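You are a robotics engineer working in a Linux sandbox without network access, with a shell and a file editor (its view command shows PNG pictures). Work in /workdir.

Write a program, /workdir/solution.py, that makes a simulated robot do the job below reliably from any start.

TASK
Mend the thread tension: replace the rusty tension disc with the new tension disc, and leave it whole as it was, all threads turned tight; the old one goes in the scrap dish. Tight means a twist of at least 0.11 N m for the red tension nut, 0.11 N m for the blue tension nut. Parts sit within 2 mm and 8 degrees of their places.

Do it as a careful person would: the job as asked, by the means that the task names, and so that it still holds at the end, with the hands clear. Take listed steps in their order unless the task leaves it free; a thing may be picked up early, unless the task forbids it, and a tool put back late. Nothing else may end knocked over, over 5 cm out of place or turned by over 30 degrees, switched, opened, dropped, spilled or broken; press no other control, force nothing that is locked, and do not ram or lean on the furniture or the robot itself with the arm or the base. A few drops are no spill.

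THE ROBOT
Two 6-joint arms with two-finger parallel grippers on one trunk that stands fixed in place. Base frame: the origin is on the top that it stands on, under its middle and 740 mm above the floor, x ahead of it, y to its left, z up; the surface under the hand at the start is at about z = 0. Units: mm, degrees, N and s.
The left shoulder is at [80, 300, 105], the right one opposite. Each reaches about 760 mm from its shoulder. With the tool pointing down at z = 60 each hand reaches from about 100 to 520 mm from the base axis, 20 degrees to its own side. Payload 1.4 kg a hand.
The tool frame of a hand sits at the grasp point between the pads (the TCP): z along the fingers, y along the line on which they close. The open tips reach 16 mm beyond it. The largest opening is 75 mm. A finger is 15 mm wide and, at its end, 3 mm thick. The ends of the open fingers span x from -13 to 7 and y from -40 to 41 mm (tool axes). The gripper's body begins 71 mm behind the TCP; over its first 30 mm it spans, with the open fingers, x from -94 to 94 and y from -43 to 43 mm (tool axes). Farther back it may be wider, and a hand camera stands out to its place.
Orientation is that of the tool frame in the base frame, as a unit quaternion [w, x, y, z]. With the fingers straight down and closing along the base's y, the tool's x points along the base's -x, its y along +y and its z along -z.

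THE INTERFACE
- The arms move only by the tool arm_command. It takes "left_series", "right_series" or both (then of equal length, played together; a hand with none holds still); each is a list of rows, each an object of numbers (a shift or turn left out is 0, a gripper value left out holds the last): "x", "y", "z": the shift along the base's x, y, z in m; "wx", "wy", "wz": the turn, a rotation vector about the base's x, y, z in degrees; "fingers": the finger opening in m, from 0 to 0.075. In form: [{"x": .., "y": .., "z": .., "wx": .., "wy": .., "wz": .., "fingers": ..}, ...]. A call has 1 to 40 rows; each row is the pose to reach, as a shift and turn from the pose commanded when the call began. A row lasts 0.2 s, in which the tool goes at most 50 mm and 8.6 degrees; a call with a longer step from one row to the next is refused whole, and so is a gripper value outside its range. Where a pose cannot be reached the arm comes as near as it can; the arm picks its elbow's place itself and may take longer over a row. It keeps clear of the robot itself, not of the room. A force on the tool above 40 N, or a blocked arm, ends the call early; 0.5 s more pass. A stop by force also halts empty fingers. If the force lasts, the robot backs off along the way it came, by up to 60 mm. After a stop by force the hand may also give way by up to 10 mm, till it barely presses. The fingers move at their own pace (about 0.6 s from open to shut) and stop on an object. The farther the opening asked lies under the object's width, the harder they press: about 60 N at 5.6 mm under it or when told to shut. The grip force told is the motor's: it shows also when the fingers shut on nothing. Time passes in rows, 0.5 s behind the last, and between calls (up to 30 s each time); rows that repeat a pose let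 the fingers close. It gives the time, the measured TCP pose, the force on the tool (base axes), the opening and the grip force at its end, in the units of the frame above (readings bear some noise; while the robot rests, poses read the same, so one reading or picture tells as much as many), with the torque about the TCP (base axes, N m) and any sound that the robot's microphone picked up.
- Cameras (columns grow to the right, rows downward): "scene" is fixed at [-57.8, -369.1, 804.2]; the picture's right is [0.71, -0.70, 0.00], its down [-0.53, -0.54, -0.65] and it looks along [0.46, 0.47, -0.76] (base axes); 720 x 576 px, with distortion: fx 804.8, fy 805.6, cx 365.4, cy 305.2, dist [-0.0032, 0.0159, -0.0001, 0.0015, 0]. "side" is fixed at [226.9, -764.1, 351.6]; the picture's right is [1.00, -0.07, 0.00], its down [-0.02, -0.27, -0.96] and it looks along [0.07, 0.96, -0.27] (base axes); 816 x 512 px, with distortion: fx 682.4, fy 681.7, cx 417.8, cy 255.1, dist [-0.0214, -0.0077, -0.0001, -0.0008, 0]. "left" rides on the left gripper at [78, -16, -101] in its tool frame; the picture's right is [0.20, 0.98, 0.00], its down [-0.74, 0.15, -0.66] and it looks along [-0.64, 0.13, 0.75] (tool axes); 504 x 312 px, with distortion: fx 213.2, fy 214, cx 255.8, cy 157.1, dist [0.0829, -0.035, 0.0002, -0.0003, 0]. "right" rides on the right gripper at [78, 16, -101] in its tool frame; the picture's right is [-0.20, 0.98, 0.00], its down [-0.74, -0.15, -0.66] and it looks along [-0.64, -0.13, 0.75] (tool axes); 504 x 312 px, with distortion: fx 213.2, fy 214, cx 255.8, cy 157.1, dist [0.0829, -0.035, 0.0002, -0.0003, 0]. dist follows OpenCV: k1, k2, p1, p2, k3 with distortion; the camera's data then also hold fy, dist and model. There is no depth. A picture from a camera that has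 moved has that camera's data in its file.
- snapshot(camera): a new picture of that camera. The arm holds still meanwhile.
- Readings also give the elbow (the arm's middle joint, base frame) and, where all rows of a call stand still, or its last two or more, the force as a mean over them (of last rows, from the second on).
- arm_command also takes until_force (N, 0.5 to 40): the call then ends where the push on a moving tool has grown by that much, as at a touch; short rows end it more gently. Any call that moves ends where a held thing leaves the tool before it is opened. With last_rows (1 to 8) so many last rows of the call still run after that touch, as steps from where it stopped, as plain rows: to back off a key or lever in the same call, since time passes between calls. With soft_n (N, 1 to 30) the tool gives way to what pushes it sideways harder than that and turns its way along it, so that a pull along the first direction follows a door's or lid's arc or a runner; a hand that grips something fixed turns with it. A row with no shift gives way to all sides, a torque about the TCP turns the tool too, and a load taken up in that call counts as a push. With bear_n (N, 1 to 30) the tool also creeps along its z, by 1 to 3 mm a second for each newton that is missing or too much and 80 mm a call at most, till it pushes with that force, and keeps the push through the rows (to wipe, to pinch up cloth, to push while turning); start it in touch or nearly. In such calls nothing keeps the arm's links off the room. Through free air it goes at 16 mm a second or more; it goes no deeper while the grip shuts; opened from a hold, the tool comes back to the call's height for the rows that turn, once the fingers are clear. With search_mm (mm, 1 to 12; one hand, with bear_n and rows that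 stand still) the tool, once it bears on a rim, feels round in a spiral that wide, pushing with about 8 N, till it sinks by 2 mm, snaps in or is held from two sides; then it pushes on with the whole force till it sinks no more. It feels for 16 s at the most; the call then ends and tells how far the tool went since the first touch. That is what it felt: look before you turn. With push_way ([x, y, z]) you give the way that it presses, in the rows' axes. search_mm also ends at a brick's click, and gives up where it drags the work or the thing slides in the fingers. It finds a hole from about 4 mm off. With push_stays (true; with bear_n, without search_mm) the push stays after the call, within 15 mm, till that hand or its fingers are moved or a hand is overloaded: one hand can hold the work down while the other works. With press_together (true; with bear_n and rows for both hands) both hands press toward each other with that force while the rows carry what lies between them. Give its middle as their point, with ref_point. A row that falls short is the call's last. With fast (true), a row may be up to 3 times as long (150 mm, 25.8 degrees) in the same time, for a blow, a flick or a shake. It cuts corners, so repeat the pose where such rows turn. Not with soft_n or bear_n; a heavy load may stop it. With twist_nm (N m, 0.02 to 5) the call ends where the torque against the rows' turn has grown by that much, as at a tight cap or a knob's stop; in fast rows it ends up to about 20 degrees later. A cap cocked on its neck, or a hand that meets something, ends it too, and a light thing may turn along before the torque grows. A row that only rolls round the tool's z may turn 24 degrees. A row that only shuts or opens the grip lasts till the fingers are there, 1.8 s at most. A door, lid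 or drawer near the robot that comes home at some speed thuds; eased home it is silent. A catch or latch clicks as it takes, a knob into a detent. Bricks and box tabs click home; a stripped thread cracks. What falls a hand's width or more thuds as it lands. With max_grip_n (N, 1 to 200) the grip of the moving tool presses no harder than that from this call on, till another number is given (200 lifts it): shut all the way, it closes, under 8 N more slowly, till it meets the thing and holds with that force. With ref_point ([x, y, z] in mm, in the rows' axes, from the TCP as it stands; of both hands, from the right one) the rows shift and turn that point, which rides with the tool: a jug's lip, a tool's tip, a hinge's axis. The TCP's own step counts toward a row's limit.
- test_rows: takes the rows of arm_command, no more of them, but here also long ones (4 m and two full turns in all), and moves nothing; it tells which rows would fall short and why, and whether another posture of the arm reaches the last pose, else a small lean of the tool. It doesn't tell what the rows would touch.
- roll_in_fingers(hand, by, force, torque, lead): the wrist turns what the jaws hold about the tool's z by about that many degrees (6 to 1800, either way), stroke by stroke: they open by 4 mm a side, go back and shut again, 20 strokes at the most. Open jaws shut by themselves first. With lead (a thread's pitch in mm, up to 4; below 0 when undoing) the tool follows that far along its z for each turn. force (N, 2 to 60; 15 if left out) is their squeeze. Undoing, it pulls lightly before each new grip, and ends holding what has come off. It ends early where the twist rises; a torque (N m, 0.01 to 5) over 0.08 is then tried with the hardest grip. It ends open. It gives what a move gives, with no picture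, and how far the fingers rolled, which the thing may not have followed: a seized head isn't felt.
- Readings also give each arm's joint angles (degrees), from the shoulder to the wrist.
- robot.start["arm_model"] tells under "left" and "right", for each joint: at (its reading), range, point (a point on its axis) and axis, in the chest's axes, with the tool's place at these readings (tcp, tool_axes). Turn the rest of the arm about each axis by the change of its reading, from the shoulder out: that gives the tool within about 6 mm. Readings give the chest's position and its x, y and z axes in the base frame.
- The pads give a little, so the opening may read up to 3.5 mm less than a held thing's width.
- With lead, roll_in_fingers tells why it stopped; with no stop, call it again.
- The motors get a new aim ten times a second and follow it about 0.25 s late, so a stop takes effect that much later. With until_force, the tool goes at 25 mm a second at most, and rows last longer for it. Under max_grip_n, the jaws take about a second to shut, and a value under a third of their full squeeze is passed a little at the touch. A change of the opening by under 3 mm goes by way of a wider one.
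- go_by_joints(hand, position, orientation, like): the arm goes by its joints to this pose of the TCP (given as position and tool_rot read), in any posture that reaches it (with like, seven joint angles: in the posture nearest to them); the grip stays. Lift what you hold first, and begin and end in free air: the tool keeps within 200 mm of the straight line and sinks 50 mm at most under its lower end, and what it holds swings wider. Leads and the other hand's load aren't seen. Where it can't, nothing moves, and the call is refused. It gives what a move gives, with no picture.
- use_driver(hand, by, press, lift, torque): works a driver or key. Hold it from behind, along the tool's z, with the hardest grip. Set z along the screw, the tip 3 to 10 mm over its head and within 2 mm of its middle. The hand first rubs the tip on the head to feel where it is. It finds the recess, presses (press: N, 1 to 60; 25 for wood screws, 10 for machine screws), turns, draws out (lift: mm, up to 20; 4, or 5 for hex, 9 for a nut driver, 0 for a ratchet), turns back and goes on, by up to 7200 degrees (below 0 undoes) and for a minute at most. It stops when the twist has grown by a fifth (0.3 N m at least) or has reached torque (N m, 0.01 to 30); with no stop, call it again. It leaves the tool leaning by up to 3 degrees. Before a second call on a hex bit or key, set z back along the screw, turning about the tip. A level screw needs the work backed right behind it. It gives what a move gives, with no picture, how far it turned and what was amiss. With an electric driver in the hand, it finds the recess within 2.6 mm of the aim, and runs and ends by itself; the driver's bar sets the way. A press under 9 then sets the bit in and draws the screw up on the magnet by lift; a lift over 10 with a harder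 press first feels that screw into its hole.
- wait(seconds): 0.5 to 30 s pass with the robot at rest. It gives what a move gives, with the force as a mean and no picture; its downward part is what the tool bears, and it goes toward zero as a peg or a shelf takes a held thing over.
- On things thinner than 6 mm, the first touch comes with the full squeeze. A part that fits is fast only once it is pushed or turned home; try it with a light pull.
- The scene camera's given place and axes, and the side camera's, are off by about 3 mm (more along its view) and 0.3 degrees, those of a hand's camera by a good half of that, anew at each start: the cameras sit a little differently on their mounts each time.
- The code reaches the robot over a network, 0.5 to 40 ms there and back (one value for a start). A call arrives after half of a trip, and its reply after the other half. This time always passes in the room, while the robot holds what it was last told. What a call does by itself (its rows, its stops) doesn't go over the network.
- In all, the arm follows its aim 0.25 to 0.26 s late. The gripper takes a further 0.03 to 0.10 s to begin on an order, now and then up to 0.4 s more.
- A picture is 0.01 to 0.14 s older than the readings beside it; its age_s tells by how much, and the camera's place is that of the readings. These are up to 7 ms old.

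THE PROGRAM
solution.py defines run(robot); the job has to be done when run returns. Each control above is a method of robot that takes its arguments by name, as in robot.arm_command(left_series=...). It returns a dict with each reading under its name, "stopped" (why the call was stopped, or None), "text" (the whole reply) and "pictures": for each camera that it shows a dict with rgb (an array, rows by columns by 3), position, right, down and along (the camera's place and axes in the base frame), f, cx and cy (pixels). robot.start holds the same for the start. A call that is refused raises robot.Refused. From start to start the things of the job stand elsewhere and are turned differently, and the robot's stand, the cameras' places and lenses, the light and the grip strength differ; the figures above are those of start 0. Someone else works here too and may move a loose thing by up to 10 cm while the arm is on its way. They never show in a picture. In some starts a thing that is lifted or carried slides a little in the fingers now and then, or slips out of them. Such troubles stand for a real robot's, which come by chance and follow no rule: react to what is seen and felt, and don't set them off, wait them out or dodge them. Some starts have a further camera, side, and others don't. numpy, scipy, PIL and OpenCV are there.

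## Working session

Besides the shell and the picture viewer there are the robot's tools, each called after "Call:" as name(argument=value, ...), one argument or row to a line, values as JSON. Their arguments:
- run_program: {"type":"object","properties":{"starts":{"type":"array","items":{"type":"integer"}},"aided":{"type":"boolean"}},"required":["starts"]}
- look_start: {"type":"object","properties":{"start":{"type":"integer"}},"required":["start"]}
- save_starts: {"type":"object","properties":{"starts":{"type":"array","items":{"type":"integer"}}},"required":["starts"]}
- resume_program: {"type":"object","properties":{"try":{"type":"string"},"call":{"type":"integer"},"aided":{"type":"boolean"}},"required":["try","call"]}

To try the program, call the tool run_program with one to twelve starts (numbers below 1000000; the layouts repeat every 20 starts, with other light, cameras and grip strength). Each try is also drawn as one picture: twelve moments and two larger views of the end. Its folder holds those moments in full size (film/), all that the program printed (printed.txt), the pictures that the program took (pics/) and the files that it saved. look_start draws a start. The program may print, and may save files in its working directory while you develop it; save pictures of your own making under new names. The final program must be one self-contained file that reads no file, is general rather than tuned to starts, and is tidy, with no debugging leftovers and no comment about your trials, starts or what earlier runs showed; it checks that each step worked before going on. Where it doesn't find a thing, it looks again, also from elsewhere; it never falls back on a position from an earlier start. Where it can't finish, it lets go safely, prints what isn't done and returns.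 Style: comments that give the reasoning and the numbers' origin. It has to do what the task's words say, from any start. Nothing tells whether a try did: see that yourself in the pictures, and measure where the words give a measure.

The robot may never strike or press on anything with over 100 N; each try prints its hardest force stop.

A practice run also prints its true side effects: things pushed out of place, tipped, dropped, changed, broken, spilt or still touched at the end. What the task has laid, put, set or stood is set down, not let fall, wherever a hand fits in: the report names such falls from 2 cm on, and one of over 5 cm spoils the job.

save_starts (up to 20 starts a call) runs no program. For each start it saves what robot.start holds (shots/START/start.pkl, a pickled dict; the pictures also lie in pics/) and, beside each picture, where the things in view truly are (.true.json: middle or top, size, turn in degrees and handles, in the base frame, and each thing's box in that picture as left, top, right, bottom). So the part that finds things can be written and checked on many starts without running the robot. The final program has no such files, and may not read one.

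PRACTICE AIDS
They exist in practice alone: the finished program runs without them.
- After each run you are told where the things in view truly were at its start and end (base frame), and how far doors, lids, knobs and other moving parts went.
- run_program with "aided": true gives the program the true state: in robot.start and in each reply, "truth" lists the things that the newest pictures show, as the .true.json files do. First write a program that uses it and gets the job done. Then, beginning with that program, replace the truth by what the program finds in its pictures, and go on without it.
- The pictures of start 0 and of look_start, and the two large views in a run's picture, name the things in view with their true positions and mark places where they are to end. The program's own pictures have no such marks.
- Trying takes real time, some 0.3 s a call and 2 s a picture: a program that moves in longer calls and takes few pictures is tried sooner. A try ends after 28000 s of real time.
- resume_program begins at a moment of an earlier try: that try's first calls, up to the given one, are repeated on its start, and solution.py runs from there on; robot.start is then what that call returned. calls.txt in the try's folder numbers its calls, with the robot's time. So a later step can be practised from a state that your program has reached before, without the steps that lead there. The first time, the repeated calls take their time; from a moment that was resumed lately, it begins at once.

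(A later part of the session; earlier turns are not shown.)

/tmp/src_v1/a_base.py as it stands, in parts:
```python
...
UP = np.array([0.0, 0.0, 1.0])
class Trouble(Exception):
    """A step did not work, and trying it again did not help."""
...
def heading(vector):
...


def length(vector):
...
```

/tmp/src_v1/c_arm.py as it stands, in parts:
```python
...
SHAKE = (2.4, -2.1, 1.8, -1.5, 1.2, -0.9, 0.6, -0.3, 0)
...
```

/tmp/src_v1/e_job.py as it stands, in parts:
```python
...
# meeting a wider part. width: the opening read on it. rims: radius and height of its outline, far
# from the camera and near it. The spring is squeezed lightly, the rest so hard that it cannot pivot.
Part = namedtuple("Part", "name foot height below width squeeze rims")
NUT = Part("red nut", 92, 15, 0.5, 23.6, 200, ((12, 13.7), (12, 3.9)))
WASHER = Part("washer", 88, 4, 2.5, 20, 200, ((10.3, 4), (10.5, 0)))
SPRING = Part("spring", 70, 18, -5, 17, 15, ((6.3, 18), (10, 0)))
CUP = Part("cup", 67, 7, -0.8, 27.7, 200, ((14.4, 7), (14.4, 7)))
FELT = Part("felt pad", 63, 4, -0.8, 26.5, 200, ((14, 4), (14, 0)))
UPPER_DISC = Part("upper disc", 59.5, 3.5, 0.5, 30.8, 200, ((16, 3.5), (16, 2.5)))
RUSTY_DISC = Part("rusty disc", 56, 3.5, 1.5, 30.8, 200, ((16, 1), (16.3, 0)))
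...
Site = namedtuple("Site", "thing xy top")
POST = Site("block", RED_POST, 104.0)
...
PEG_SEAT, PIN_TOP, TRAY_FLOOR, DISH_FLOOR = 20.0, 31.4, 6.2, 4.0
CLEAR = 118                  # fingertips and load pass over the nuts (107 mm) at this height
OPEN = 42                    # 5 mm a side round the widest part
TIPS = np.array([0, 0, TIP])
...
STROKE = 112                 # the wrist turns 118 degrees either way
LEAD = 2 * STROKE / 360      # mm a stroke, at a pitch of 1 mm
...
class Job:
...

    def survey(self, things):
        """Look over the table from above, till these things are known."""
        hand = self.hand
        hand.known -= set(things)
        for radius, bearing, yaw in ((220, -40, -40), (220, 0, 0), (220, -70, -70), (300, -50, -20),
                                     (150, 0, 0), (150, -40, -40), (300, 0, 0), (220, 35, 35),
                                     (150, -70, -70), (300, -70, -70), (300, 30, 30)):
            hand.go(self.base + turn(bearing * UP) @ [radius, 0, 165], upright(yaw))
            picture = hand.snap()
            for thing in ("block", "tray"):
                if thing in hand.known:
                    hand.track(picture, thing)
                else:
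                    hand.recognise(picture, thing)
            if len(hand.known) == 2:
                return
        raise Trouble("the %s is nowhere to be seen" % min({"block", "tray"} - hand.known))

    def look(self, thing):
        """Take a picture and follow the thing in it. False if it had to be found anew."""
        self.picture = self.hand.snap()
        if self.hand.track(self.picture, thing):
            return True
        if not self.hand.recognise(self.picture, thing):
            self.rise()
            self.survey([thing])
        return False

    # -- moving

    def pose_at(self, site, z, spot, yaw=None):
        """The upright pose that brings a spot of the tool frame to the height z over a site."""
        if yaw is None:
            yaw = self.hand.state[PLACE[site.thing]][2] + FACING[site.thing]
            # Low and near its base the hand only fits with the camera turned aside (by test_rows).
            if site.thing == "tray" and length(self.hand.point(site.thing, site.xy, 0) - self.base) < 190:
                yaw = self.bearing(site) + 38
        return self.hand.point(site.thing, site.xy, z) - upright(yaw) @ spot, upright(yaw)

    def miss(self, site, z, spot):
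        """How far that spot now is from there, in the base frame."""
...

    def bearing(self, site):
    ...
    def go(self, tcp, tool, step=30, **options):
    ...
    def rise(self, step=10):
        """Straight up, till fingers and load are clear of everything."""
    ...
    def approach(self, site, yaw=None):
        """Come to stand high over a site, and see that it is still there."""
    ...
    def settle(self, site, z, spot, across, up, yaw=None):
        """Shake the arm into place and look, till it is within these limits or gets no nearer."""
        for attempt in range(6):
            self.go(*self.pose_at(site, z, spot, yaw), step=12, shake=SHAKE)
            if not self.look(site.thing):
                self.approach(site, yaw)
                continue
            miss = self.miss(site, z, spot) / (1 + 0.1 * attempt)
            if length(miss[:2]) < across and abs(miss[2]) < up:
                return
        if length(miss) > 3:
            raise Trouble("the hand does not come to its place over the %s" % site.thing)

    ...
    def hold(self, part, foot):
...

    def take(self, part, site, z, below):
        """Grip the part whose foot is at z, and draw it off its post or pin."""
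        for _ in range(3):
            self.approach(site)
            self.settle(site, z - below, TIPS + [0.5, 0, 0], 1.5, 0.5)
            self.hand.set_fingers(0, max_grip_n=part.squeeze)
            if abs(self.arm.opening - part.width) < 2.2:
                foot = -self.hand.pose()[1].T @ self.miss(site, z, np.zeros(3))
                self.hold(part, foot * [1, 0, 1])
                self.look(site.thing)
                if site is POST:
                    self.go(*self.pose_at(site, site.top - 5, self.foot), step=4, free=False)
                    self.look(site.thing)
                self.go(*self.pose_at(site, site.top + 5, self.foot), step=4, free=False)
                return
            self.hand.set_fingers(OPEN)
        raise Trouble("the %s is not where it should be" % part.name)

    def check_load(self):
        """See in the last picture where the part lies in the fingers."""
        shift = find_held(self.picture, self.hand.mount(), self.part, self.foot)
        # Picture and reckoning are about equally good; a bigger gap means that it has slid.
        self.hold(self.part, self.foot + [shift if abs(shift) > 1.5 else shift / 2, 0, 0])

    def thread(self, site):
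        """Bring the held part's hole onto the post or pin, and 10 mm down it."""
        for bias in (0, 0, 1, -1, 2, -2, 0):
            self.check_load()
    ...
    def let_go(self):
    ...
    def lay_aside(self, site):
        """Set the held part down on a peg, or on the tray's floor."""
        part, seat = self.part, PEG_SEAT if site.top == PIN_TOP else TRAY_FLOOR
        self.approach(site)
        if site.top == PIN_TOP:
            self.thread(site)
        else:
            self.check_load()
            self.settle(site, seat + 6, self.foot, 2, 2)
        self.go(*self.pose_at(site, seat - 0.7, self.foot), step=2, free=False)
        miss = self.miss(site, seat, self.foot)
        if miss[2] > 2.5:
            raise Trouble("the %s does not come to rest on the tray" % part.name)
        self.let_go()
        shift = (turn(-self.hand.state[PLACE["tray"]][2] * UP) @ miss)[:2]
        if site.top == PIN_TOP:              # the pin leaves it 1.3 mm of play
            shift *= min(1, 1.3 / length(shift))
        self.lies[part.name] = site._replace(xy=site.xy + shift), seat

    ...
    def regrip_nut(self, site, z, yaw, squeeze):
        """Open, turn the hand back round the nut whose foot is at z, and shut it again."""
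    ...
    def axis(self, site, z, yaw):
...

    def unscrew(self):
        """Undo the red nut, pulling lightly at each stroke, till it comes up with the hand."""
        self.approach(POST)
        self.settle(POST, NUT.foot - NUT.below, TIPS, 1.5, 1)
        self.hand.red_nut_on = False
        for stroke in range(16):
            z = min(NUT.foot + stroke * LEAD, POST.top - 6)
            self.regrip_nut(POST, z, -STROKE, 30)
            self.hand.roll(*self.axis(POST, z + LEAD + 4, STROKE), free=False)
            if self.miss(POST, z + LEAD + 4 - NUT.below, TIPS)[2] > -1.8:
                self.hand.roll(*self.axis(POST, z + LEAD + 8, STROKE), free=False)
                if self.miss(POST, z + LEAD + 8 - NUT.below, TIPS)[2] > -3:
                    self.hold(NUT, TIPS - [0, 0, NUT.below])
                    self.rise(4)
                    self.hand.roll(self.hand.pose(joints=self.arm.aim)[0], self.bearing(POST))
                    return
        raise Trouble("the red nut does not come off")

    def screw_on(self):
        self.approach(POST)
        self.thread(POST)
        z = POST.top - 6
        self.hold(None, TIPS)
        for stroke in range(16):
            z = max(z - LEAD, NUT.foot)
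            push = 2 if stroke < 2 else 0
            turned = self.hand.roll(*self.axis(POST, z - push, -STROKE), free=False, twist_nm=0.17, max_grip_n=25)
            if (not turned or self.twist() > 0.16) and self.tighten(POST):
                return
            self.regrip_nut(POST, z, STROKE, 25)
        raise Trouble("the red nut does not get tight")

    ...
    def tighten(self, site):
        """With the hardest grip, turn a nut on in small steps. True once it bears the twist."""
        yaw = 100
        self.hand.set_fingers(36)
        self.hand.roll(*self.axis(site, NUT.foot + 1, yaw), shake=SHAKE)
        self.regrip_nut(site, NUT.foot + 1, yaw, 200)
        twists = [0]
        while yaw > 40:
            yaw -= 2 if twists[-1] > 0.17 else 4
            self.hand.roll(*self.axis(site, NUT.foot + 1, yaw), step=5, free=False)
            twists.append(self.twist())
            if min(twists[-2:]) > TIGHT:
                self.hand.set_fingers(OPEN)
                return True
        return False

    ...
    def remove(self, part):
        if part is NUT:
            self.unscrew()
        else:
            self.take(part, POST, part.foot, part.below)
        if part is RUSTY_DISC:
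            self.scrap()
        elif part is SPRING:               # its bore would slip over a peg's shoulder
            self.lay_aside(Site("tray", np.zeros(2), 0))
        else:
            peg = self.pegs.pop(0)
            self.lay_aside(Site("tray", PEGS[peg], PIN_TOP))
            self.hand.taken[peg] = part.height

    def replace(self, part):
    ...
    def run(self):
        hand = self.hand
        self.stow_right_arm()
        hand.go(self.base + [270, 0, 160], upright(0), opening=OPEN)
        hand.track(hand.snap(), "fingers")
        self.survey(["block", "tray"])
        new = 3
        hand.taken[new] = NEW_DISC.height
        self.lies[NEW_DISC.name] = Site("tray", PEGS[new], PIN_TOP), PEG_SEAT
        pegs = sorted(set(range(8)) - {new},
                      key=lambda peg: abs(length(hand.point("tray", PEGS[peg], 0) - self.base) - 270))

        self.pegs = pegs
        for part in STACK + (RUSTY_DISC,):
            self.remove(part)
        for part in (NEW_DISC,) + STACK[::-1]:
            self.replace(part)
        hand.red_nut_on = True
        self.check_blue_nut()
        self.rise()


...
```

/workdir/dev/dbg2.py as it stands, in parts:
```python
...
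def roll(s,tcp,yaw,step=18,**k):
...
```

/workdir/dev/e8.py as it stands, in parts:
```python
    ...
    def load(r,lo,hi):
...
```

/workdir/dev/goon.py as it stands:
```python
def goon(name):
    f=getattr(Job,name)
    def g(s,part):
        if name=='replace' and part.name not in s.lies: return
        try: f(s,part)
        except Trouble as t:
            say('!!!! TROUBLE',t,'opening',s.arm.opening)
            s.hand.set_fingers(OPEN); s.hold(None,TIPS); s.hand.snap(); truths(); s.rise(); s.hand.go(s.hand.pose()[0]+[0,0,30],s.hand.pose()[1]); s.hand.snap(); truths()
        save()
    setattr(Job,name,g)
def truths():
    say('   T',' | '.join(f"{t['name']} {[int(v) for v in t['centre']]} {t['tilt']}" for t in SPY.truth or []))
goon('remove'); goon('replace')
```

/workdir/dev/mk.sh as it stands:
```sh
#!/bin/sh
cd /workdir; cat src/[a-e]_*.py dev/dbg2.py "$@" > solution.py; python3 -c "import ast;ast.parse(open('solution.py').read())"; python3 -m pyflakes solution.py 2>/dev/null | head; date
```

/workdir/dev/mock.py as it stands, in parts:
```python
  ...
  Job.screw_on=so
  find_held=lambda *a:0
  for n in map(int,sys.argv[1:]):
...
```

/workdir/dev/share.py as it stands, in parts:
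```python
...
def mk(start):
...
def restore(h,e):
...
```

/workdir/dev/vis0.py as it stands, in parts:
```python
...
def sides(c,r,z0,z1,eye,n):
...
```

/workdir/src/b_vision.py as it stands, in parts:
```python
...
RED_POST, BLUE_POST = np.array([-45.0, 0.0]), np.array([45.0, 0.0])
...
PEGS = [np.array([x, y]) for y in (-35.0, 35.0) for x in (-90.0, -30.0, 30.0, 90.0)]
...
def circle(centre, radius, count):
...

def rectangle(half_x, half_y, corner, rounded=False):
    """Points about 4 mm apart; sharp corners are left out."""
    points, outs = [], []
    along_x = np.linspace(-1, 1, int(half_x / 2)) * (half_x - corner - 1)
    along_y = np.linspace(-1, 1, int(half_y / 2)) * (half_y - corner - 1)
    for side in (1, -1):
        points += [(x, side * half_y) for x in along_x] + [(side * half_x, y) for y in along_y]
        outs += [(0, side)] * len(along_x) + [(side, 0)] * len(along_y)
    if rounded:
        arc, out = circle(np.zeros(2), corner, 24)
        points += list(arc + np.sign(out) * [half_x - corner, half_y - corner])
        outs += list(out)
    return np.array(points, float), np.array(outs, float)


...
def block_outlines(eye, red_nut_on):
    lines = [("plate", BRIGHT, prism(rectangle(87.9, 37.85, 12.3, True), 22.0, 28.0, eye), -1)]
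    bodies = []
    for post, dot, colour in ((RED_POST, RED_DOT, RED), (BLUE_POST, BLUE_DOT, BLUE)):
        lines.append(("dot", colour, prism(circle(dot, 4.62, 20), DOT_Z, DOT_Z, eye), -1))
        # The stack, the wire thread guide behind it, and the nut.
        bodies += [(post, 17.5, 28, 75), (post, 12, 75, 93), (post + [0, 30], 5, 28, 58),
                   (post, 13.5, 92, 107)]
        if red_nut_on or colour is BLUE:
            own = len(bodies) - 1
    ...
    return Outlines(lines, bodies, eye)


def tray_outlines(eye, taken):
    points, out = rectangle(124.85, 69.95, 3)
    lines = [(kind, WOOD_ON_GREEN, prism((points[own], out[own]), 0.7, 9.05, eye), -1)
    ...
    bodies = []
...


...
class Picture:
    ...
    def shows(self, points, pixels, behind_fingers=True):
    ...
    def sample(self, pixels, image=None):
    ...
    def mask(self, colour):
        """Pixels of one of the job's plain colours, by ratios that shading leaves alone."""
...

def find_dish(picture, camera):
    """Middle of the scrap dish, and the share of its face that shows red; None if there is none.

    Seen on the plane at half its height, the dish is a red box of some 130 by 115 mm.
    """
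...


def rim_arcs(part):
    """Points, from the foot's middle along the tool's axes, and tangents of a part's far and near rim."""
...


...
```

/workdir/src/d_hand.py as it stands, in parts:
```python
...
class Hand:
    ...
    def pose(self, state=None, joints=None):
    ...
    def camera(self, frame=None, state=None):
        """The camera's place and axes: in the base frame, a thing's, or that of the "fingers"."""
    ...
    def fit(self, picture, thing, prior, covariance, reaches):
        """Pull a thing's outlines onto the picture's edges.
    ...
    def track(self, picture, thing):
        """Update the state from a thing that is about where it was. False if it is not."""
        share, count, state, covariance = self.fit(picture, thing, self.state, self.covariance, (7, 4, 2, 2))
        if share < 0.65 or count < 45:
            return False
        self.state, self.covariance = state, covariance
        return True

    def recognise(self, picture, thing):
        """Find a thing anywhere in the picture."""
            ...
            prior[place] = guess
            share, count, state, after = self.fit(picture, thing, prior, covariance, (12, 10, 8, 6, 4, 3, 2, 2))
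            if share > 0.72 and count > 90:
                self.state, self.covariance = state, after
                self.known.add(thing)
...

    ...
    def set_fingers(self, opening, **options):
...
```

```bash
cd /workdir && python3 - <<'E'
def sub(f,a,b,n=1):
    s=open(f).read(); assert s.count(a)>=1,(f,a); open(f,'w').write(s.replace(a,b) if n==0 else s.replace(a,b,n))
V='src/b_vision.py'; H='src/d_hand.py'; J='src/e_job.py'
sub(V,'''def rectangle(half_x, half_y, corner, rounded=False):
    """Points about 4 mm apart; sharp corners are left out."""
    points, outs = [], []
    along_x = np.linspace(-1, 1, int(half_x / 2)) * (half_x - corner - 1)
    along_y = np.linspace(-1, 1, int(half_y / 2)) * (half_y - corner - 1)
''','''def rectangle(half_x, half_y, corner, apart, rounded=False):
    """Points about so far apart; sharp corners are left out."""
    points, outs = [], []
    along_x = np.linspace(-1, 1, int(2 * half_x / apart)) * (half_x - corner - 1)
    along_y = np.linspace(-1, 1, int(2 * half_y / apart)) * (half_y - corner - 1)
''')
sub(V,'rectangle(87.9, 37.85, 12.3, True)','rectangle(87.9, 37.85, 12.3, 4, True)')
sub(V,'rectangle(124.85, 69.95, 3)','rectangle(124.85, 69.95, 3, 2.5)')
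sub(V,'''


def find_dish(''','''

def find_dish(''')
sub(V,'''def rim_arcs(part):''','''def rust_heights(picture, camera):
    """Heights at which rust colour shows on the side of the red post's stack (block frame)."""
    eye, axes = camera
    angles = np.radians(heading(eye[:2] - RED_POST) + np.linspace(-40, 40, 15))
    heights = np.arange(50, 96, 0.5)
    points = np.stack(np.broadcast_arrays(RED_POST[0] + 16 * np.cos(angles), RED_POST[1] + 16 * np.sin(angles),
                                          heights[:, None]), -1)
    r, g, _ = picture.sample(picture.pixels((points - eye) @ axes)).mean(1).T
    rust = (r - g) / (r + g)                 # 0.15 to 0.3 on the disc, under 0.05 on steel and felt
    return heights[rust > max(0.08, 0.6 * rust.max())]


def bare_pegs(picture, camera):
    """For each peg in view, how much of its shoulder shows as wood (tray frame)."""
    eye, axes = camera
    shares = {}
    for index, peg in enumerate(PEGS):
        points = (np.c_[circle(peg, 5.8, 16)[0], np.full(16, 19.5)] - eye) @ axes
        pixels = picture.pixels(points)
        if picture.shows(points, pixels).all():
            shares[index] = picture.sample(pixels[None], picture.mask("wood").astype(np.float32)).mean()
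    return shares


def rim_arcs(part):''')
sub(H,'''        share, count, state, covariance = self.fit(picture, thing, self.state, self.covariance, (7, 4, 2, 2))
        if share < 0.65 or count < 45:
            return False
''','''        share, points, state, covariance = self.fit(picture, thing, self.state, self.covariance, (7, 4, 2, 2))
        # A true fit has 0.8 or more, and lies within 8 sigma even when the arm is bearing on something.
        change = state - self.state
        if share < 0.62 or len(points) < 35 or change @ np.linalg.solve(self.covariance, change) > 10 ** 2:
            return False
''')
sub(H,'''            share, count, state, after = self.fit(picture, thing, prior, covariance, (12, 10, 8, 6, 4, 3, 2, 2))
            if share > 0.72 and count > 90:
''','''            share, points, state, after = self.fit(picture, thing, prior, covariance, (12, 10, 8, 6, 4, 3, 2, 2))
            # The tray's corners are all alike: it takes more than its width along a side, or both sides.
            if share > 0.72 and len(points) > 90 and (thing == "block" or any(np.ptp(points[:, :2], axis=0) > [150, 139])):
''')
E
cat > dev/t1.py <<'E'
import sys; sys.path.insert(0,'/workdir/dev')
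from share import *
import glob
np.set_printoptions(linewidth=220,suppress=True,precision=2)
for run in sorted(glob.glob('/workdir/runs/024_*')):
    L=pickle.load(open(run+'/log.pkl','rb')); h=mk(int(run.split('start')[-1])); s=run[-8:]
    for part in('washer','spring','cup','felt pad','upper disc'):
        s+=' | '+part[:4]
        for e in [e for e in L if e['part']==part][:2]:
            p=restore(h,e); h.track(p,'block'); r=rust_heights(p,h.camera('block')); s+=' %.0f-%.0f'%(r[0],r[-1]) if len(r) else ' --'
    print(s)
    e=[e for e in L if e['part']][0]
    out=[]
    for e in L[:6]:
        if e['state'][24]==0: continue
        p=restore(h,e); h.taken={}
        if h.track(p,'tray'): out.append({k:round(float(v),2) for k,v in bare_pegs(p,h.camera('tray')).items()})
    print('      ',out[:2])
E
python3 dev/t1.py
```

```text
4_start1 | wash 54-60 54-60 | spri 54-59 54-60 | cup 55-59 54-61 | felt 55-59 54-60 | uppe 55-59 56-95
       [{2: 1.0, 3: 0.13, 5: 0.99, 6: 1.0, 7: 1.0}, {2: 1.0, 3: 0.13, 5: 1.0, 6: 1.0, 7: 1.0}]
_start14 | wash 54-59 54-60 | spri 54-59 82-87 | cup | felt | uppe
       [{1: 1.0, 2: 1.0, 3: 0.12, 4: 1.0, 5: 0.99, 6: 0.99, 7: 1.0}, {1: 1.0, 2: 1.0, 3: 0.14, 4: 1.0, 5: 1.0, 6: 0.99, 7: 1.0}]
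_start15 | wash 54-60 54-60 | spri 54-59 54-60 | cup 54-58 54-60 | felt 54-58 54-60 | uppe 55-60 55-96
       [{0: 1.0, 1: 1.0, 2: 1.0, 3: 0.02, 4: 1.0, 5: 1.0, 7: 1.0}, {2: 1.0, 3: 0.17, 4: 1.0, 5: 1.0, 6: 1.0, 7: 1.0}]
_start16 | wash 55-58 54-59 | spri 54-58 54-59 | cup 55-58 54-59 | felt 55-58 54-59 | uppe 55-58 56-96
       [{2: 1.0, 3: 0.15, 5: 1.0, 6: 1.0, 7: 1.0}, {3: 0.14, 6: 1.0, 7: 1.0}]
_start17 | wash 54-59 54-60 | spri 55-58 54-59 | cup 56-59 55-60 | felt 56-59 55-60 | uppe 56-59 56-96
       [{2: 1.0, 3: 0.18, 6: 1.0, 7: 1.0}, {3: 0.17, 6: 1.0, 7: 1.0}]
_start18 | wash 54-60 54-59 | spri 54-59 54-60 | cup 56-60 56-60 | felt 56-60 56-60 | uppe 56-60 56-96
       [{2: 1.0, 3: 0.12, 6: 1.0, 7: 1.0}, {2: 1.0, 3: 0.13, 6: 1.0, 7: 1.0}]
_start19 | wash 55-59 55-60 | spri 55-59 56-59 | cup 55-59 56-60 | felt 56-59 56-60 | uppe 56-59 56-96
       [{3: 0.13, 6: 1.0, 7: 1.0}, {3: 0.15, 7: 1.0}]
_start21 | wash 54-59 54-60 | spri 54-58 53-58 | cup 54-60 54-60 | felt 54-60 54-60 | uppe 54-60 54-96
       [{2: 1.0, 3: 0.16, 5: 1.0, 6: 1.0, 7: 1.0}, {2: 1.0, 3: 0.15, 5: 1.0, 6: 1.0, 7: 1.0}]
_start23 | wash 55-59 54-59 | spri 55-58 84-88 | cup | felt | uppe
       [{2: 1.0, 3: 0.17, 5: 1.0, 6: 1.0, 7: 1.0}, {2: 1.0, 3: 0.18, 5: 1.0, 6: 1.0, 7: 1.0}]
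_start27 | wash 54-59 54-58 | spri 54-58 54-59 | cup 55-59 54-60 | felt 55-58 55-60 | uppe 56-59 56-96
       [{2: 1.0, 3: 0.18, 5: 1.0, 6: 1.0, 7: 1.0}, {2: 1.0, 3: 0.18, 6: 1.0, 7: 1.0}]
_start38 | wash | spri | cup 54-58 54-60 | felt 54-58 54-60 | uppe 54-59 56-96
       [{2: 1.0, 3: 0.13, 6: 1.0, 7: 1.0}, {2: 1.0, 3: 0.15, 6: 1.0, 7: 1.0}]
4_start7 | wash 55-58 55-58 | spri 55-58 54-58 | cup 55-58 54-58 | felt 55-59 54-59 | uppe 55-58 55-96
       [{2: 1.0, 3: 0.17, 5: 1.0, 6: 1.0, 7: 1.0}, {2: 1.0, 3: 0.18, 6: 1.0, 7: 1.0}]
```

```bash
cd /workdir && python3 - <<'E'
def sub(f,a,b,n=1):
    s=open(f).read(); assert s.count(a)>=1,(f,a); open(f,'w').write(s.replace(a,b) if n==0 else s.replace(a,b,n))
J='src/e_job.py'
sub(J,'''# from the camera and near it. The spring is squeezed lightly, the rest so hard that it cannot pivot.
Part = namedtuple("Part", "name foot height below width squeeze rims")''','''# from the camera and near it.
Part = namedtuple("Part", "name foot height below width rims")''')
for a in ('23.6, 200,','20, 200,','27.7, 200,','26.5, 200,','30.8, 200,'): sub(J,a,a.replace(' 200,',''),0)
sub(J,'17, 15, ((6.3','16.5, ((6.3')
sub(J,'''        if self.hand.track(self.picture, thing):
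            return True
        if not self.hand.recognise(self.picture, thing):
            self.rise()
            self.survey([thing])
        return False
''','''        if self.hand.track(self.picture, thing):
            return True
        if not self.hand.recognise(self.picture, thing):
            self.hand.known.discard(thing)
        return False

    def find_new_disc(self):
        """It lies on the one peg whose shoulder does not show."""
        unseen = list(range(len(PEGS)))
        for peg in sorted(unseen, key=lambda peg: PEGS[peg][::-1] @ [10, -1]):
            if peg in unseen:
                self.approach(Site("tray", PEGS[peg], PIN_TOP))
                shares = bare_pegs(self.picture, self.hand.camera("tray"))
                unseen = [peg for peg in unseen if peg not in shares]
                if min(shares.values(), default=1) < 0.5:
                    return min(shares, key=shares.get)
        raise Trouble("the new disc is not on the tray")
''')
sub(J,'''        hand = self.hand
        hand.known -= set(things)
        for radius''','''        hand = self.hand
        for radius''')
sub(J,'''    def survey(self, things):
        """Look over the table from above, till these things are known."""''','''    def survey(self):
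        """Look over the table from above, till the block and the tray are known."""''')
sub(J,'''            self.rise()
            self.go(*self.pose_at(site, CLEAR,''','''            self.rise()
            if site.thing not in self.hand.known:
                self.survey()
            self.go(*self.pose_at(site, CLEAR,''')
sub(J,'''            if length(miss[:2]) < across and abs(miss[2]) < up:
                return
        if length(miss) > 3:''','''            if length(miss[:2]) < across and abs(miss[2]) < up:
                return
        if length(self.miss(site, z, spot)) > 4.5:''')
s=open(J).read()
a=s.index('    def take(self, part, site, z, below):'); b=s.index('    def check_load(self):')
s=s[:a]+'''    def take(self, part, site, z, below):
        """Grip the part whose foot is at z, so hard that it cannot pivot, and draw it off its post or pin."""
        for _ in range(4):
            self.approach(site)
            self.settle(site, z - below, TIPS + [0.5, 0, 0], 1.5, 0.5)
            self.hand.set_fingers(0, max_grip_n=HARD)
            if abs(self.arm.opening - part.width) < 2.2:
                foot = -self.hand.pose()[1].T @ self.miss(site, z, np.zeros(3))
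                self.hold(part, foot * [1, 0, 1])
                if site is not POST or self.comes_alone():
                    self.go(*self.pose_at(site, site.top + 5, self.foot), step=4, free=False)
                    return
                self.go(*self.pose_at(site, z - 1, self.foot), step=4, free=False)
            self.let_go()
        raise Trouble("the %s is not where it should be" % part.name)

    def comes_alone(self):
        """Lift the held part to the post's end, and see that the stack under it has stayed down."""
        self.go(*self.pose_at(POST, POST.top - 5, self.foot), step=4, free=False)
        if self.part is RUSTY_DISC:
            return True
        self.look("block")
        rust = rust_heights(self.picture, self.hand.camera("block"))
        # Only the rusty disc's edge shows, at 54 to 60 mm, till the upper disc bares its face.
        return all(rust[:1 if self.part is UPPER_DISC else None] < 66)

'''+s[b:]
a=s.index('    def unscrew(self):'); b=s.index('    def screw_on(self):')
s=s[:a]+'''    def unscrew(self):
        """Undo the red nut, pulling lightly at each stroke, till it comes up with the hand."""
        hand = self.hand
        self.approach(POST)
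        self.settle(POST, NUT.foot - NUT.below, TIPS, 1.5, 1)
        for yaw in (STROKE, -STROKE):      # seen from both ends of a stroke, the wrist's errors show
            hand.roll(*self.axis(POST, NUT.foot, yaw))
            self.look("block")
        hand.red_nut_on = False
        ease = np.zeros(3)
        for stroke in range(16):
            z = min(NUT.foot + stroke * LEAD, POST.top - 6)
            self.regrip_nut(POST, z, -STROKE, 30)
            tcp, yaw = self.axis(POST, z + LEAD, STROKE)
            hand.roll(tcp + ease + 4 * UP, yaw, free=False)
            # Pulled sideways the nut binds on the post, so aim where the nut itself has put the hand.
            lag = hand.pose()[0] - tcp
            ease = lag * [1, 1, 0]
            if lag[2] > 1.2:
                hand.roll(tcp + ease + 10 * UP, yaw, shake=SHAKE, free=False)
                if (hand.pose()[0] - tcp)[2] > 4.5 and abs(self.arm.opening - NUT.width) < 2:
                    self.hold(NUT, TIPS - [0, 0, NUT.below])
                    self.rise(4)
                    hand.roll(hand.pose(joints=self.arm.aim)[0], self.bearing(POST))
                    return
                hand.roll(tcp + ease, yaw, free=False)
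        raise Trouble("the red nut does not come off")

'''+s[b:]
open(J,'w').write(s)
sub(J,'''OPEN = 42 ''','''HARD = 200                   # no limit on the squeeze
OPEN = 42 ''')
sub(J,'NUT.foot + 1, yaw, 200)','NUT.foot + 1, yaw, HARD)')
sub(J,'''        self.let_go()
        self.look("block")
        self.rise()
        self.look("block")
''','''        self.let_go()
''')
sub(J,'''        if part is NUT:
            self.screw_on()''','''        self.hand.taken.pop(min(range(len(PEGS)), key=lambda peg: length(PEGS[peg] - site.xy)) if site.top else None, None)
        if part is NUT:
            self.screw_on()''')
sub(J,'''        self.survey(["block", "tray"])
        new = 3
''','''        self.survey()
        new = self.find_new_disc()
''')
E
sed -i 's/lambda s,part,\*a:say(.== take.,part.name))/lambda s,part,*a:say("== take",part.name))\nwrap("comes_alone",lambda s,r,b:r or say("!! CLING",s.part.name))/' dev/dbg2.py
sed -i 's/^  find_held=lambda \*a:0/  find_held=lambda *a:0; bare_pegs=lambda *a:{3:0}; rust_heights=lambda *a:np.array([55.])/' dev/mock.py
python3 dev/mock.py 0 18 3; dev/mk.sh dev/goon.py
```

```text
Done.
0 sim 395 calls 200 pics 68 cpu 8
Done.
18 sim 409 calls 201 pics 69 cpu 7
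Done.
3 sim 412 calls 202 pics 70 cpu 6
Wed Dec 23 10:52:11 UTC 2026
```

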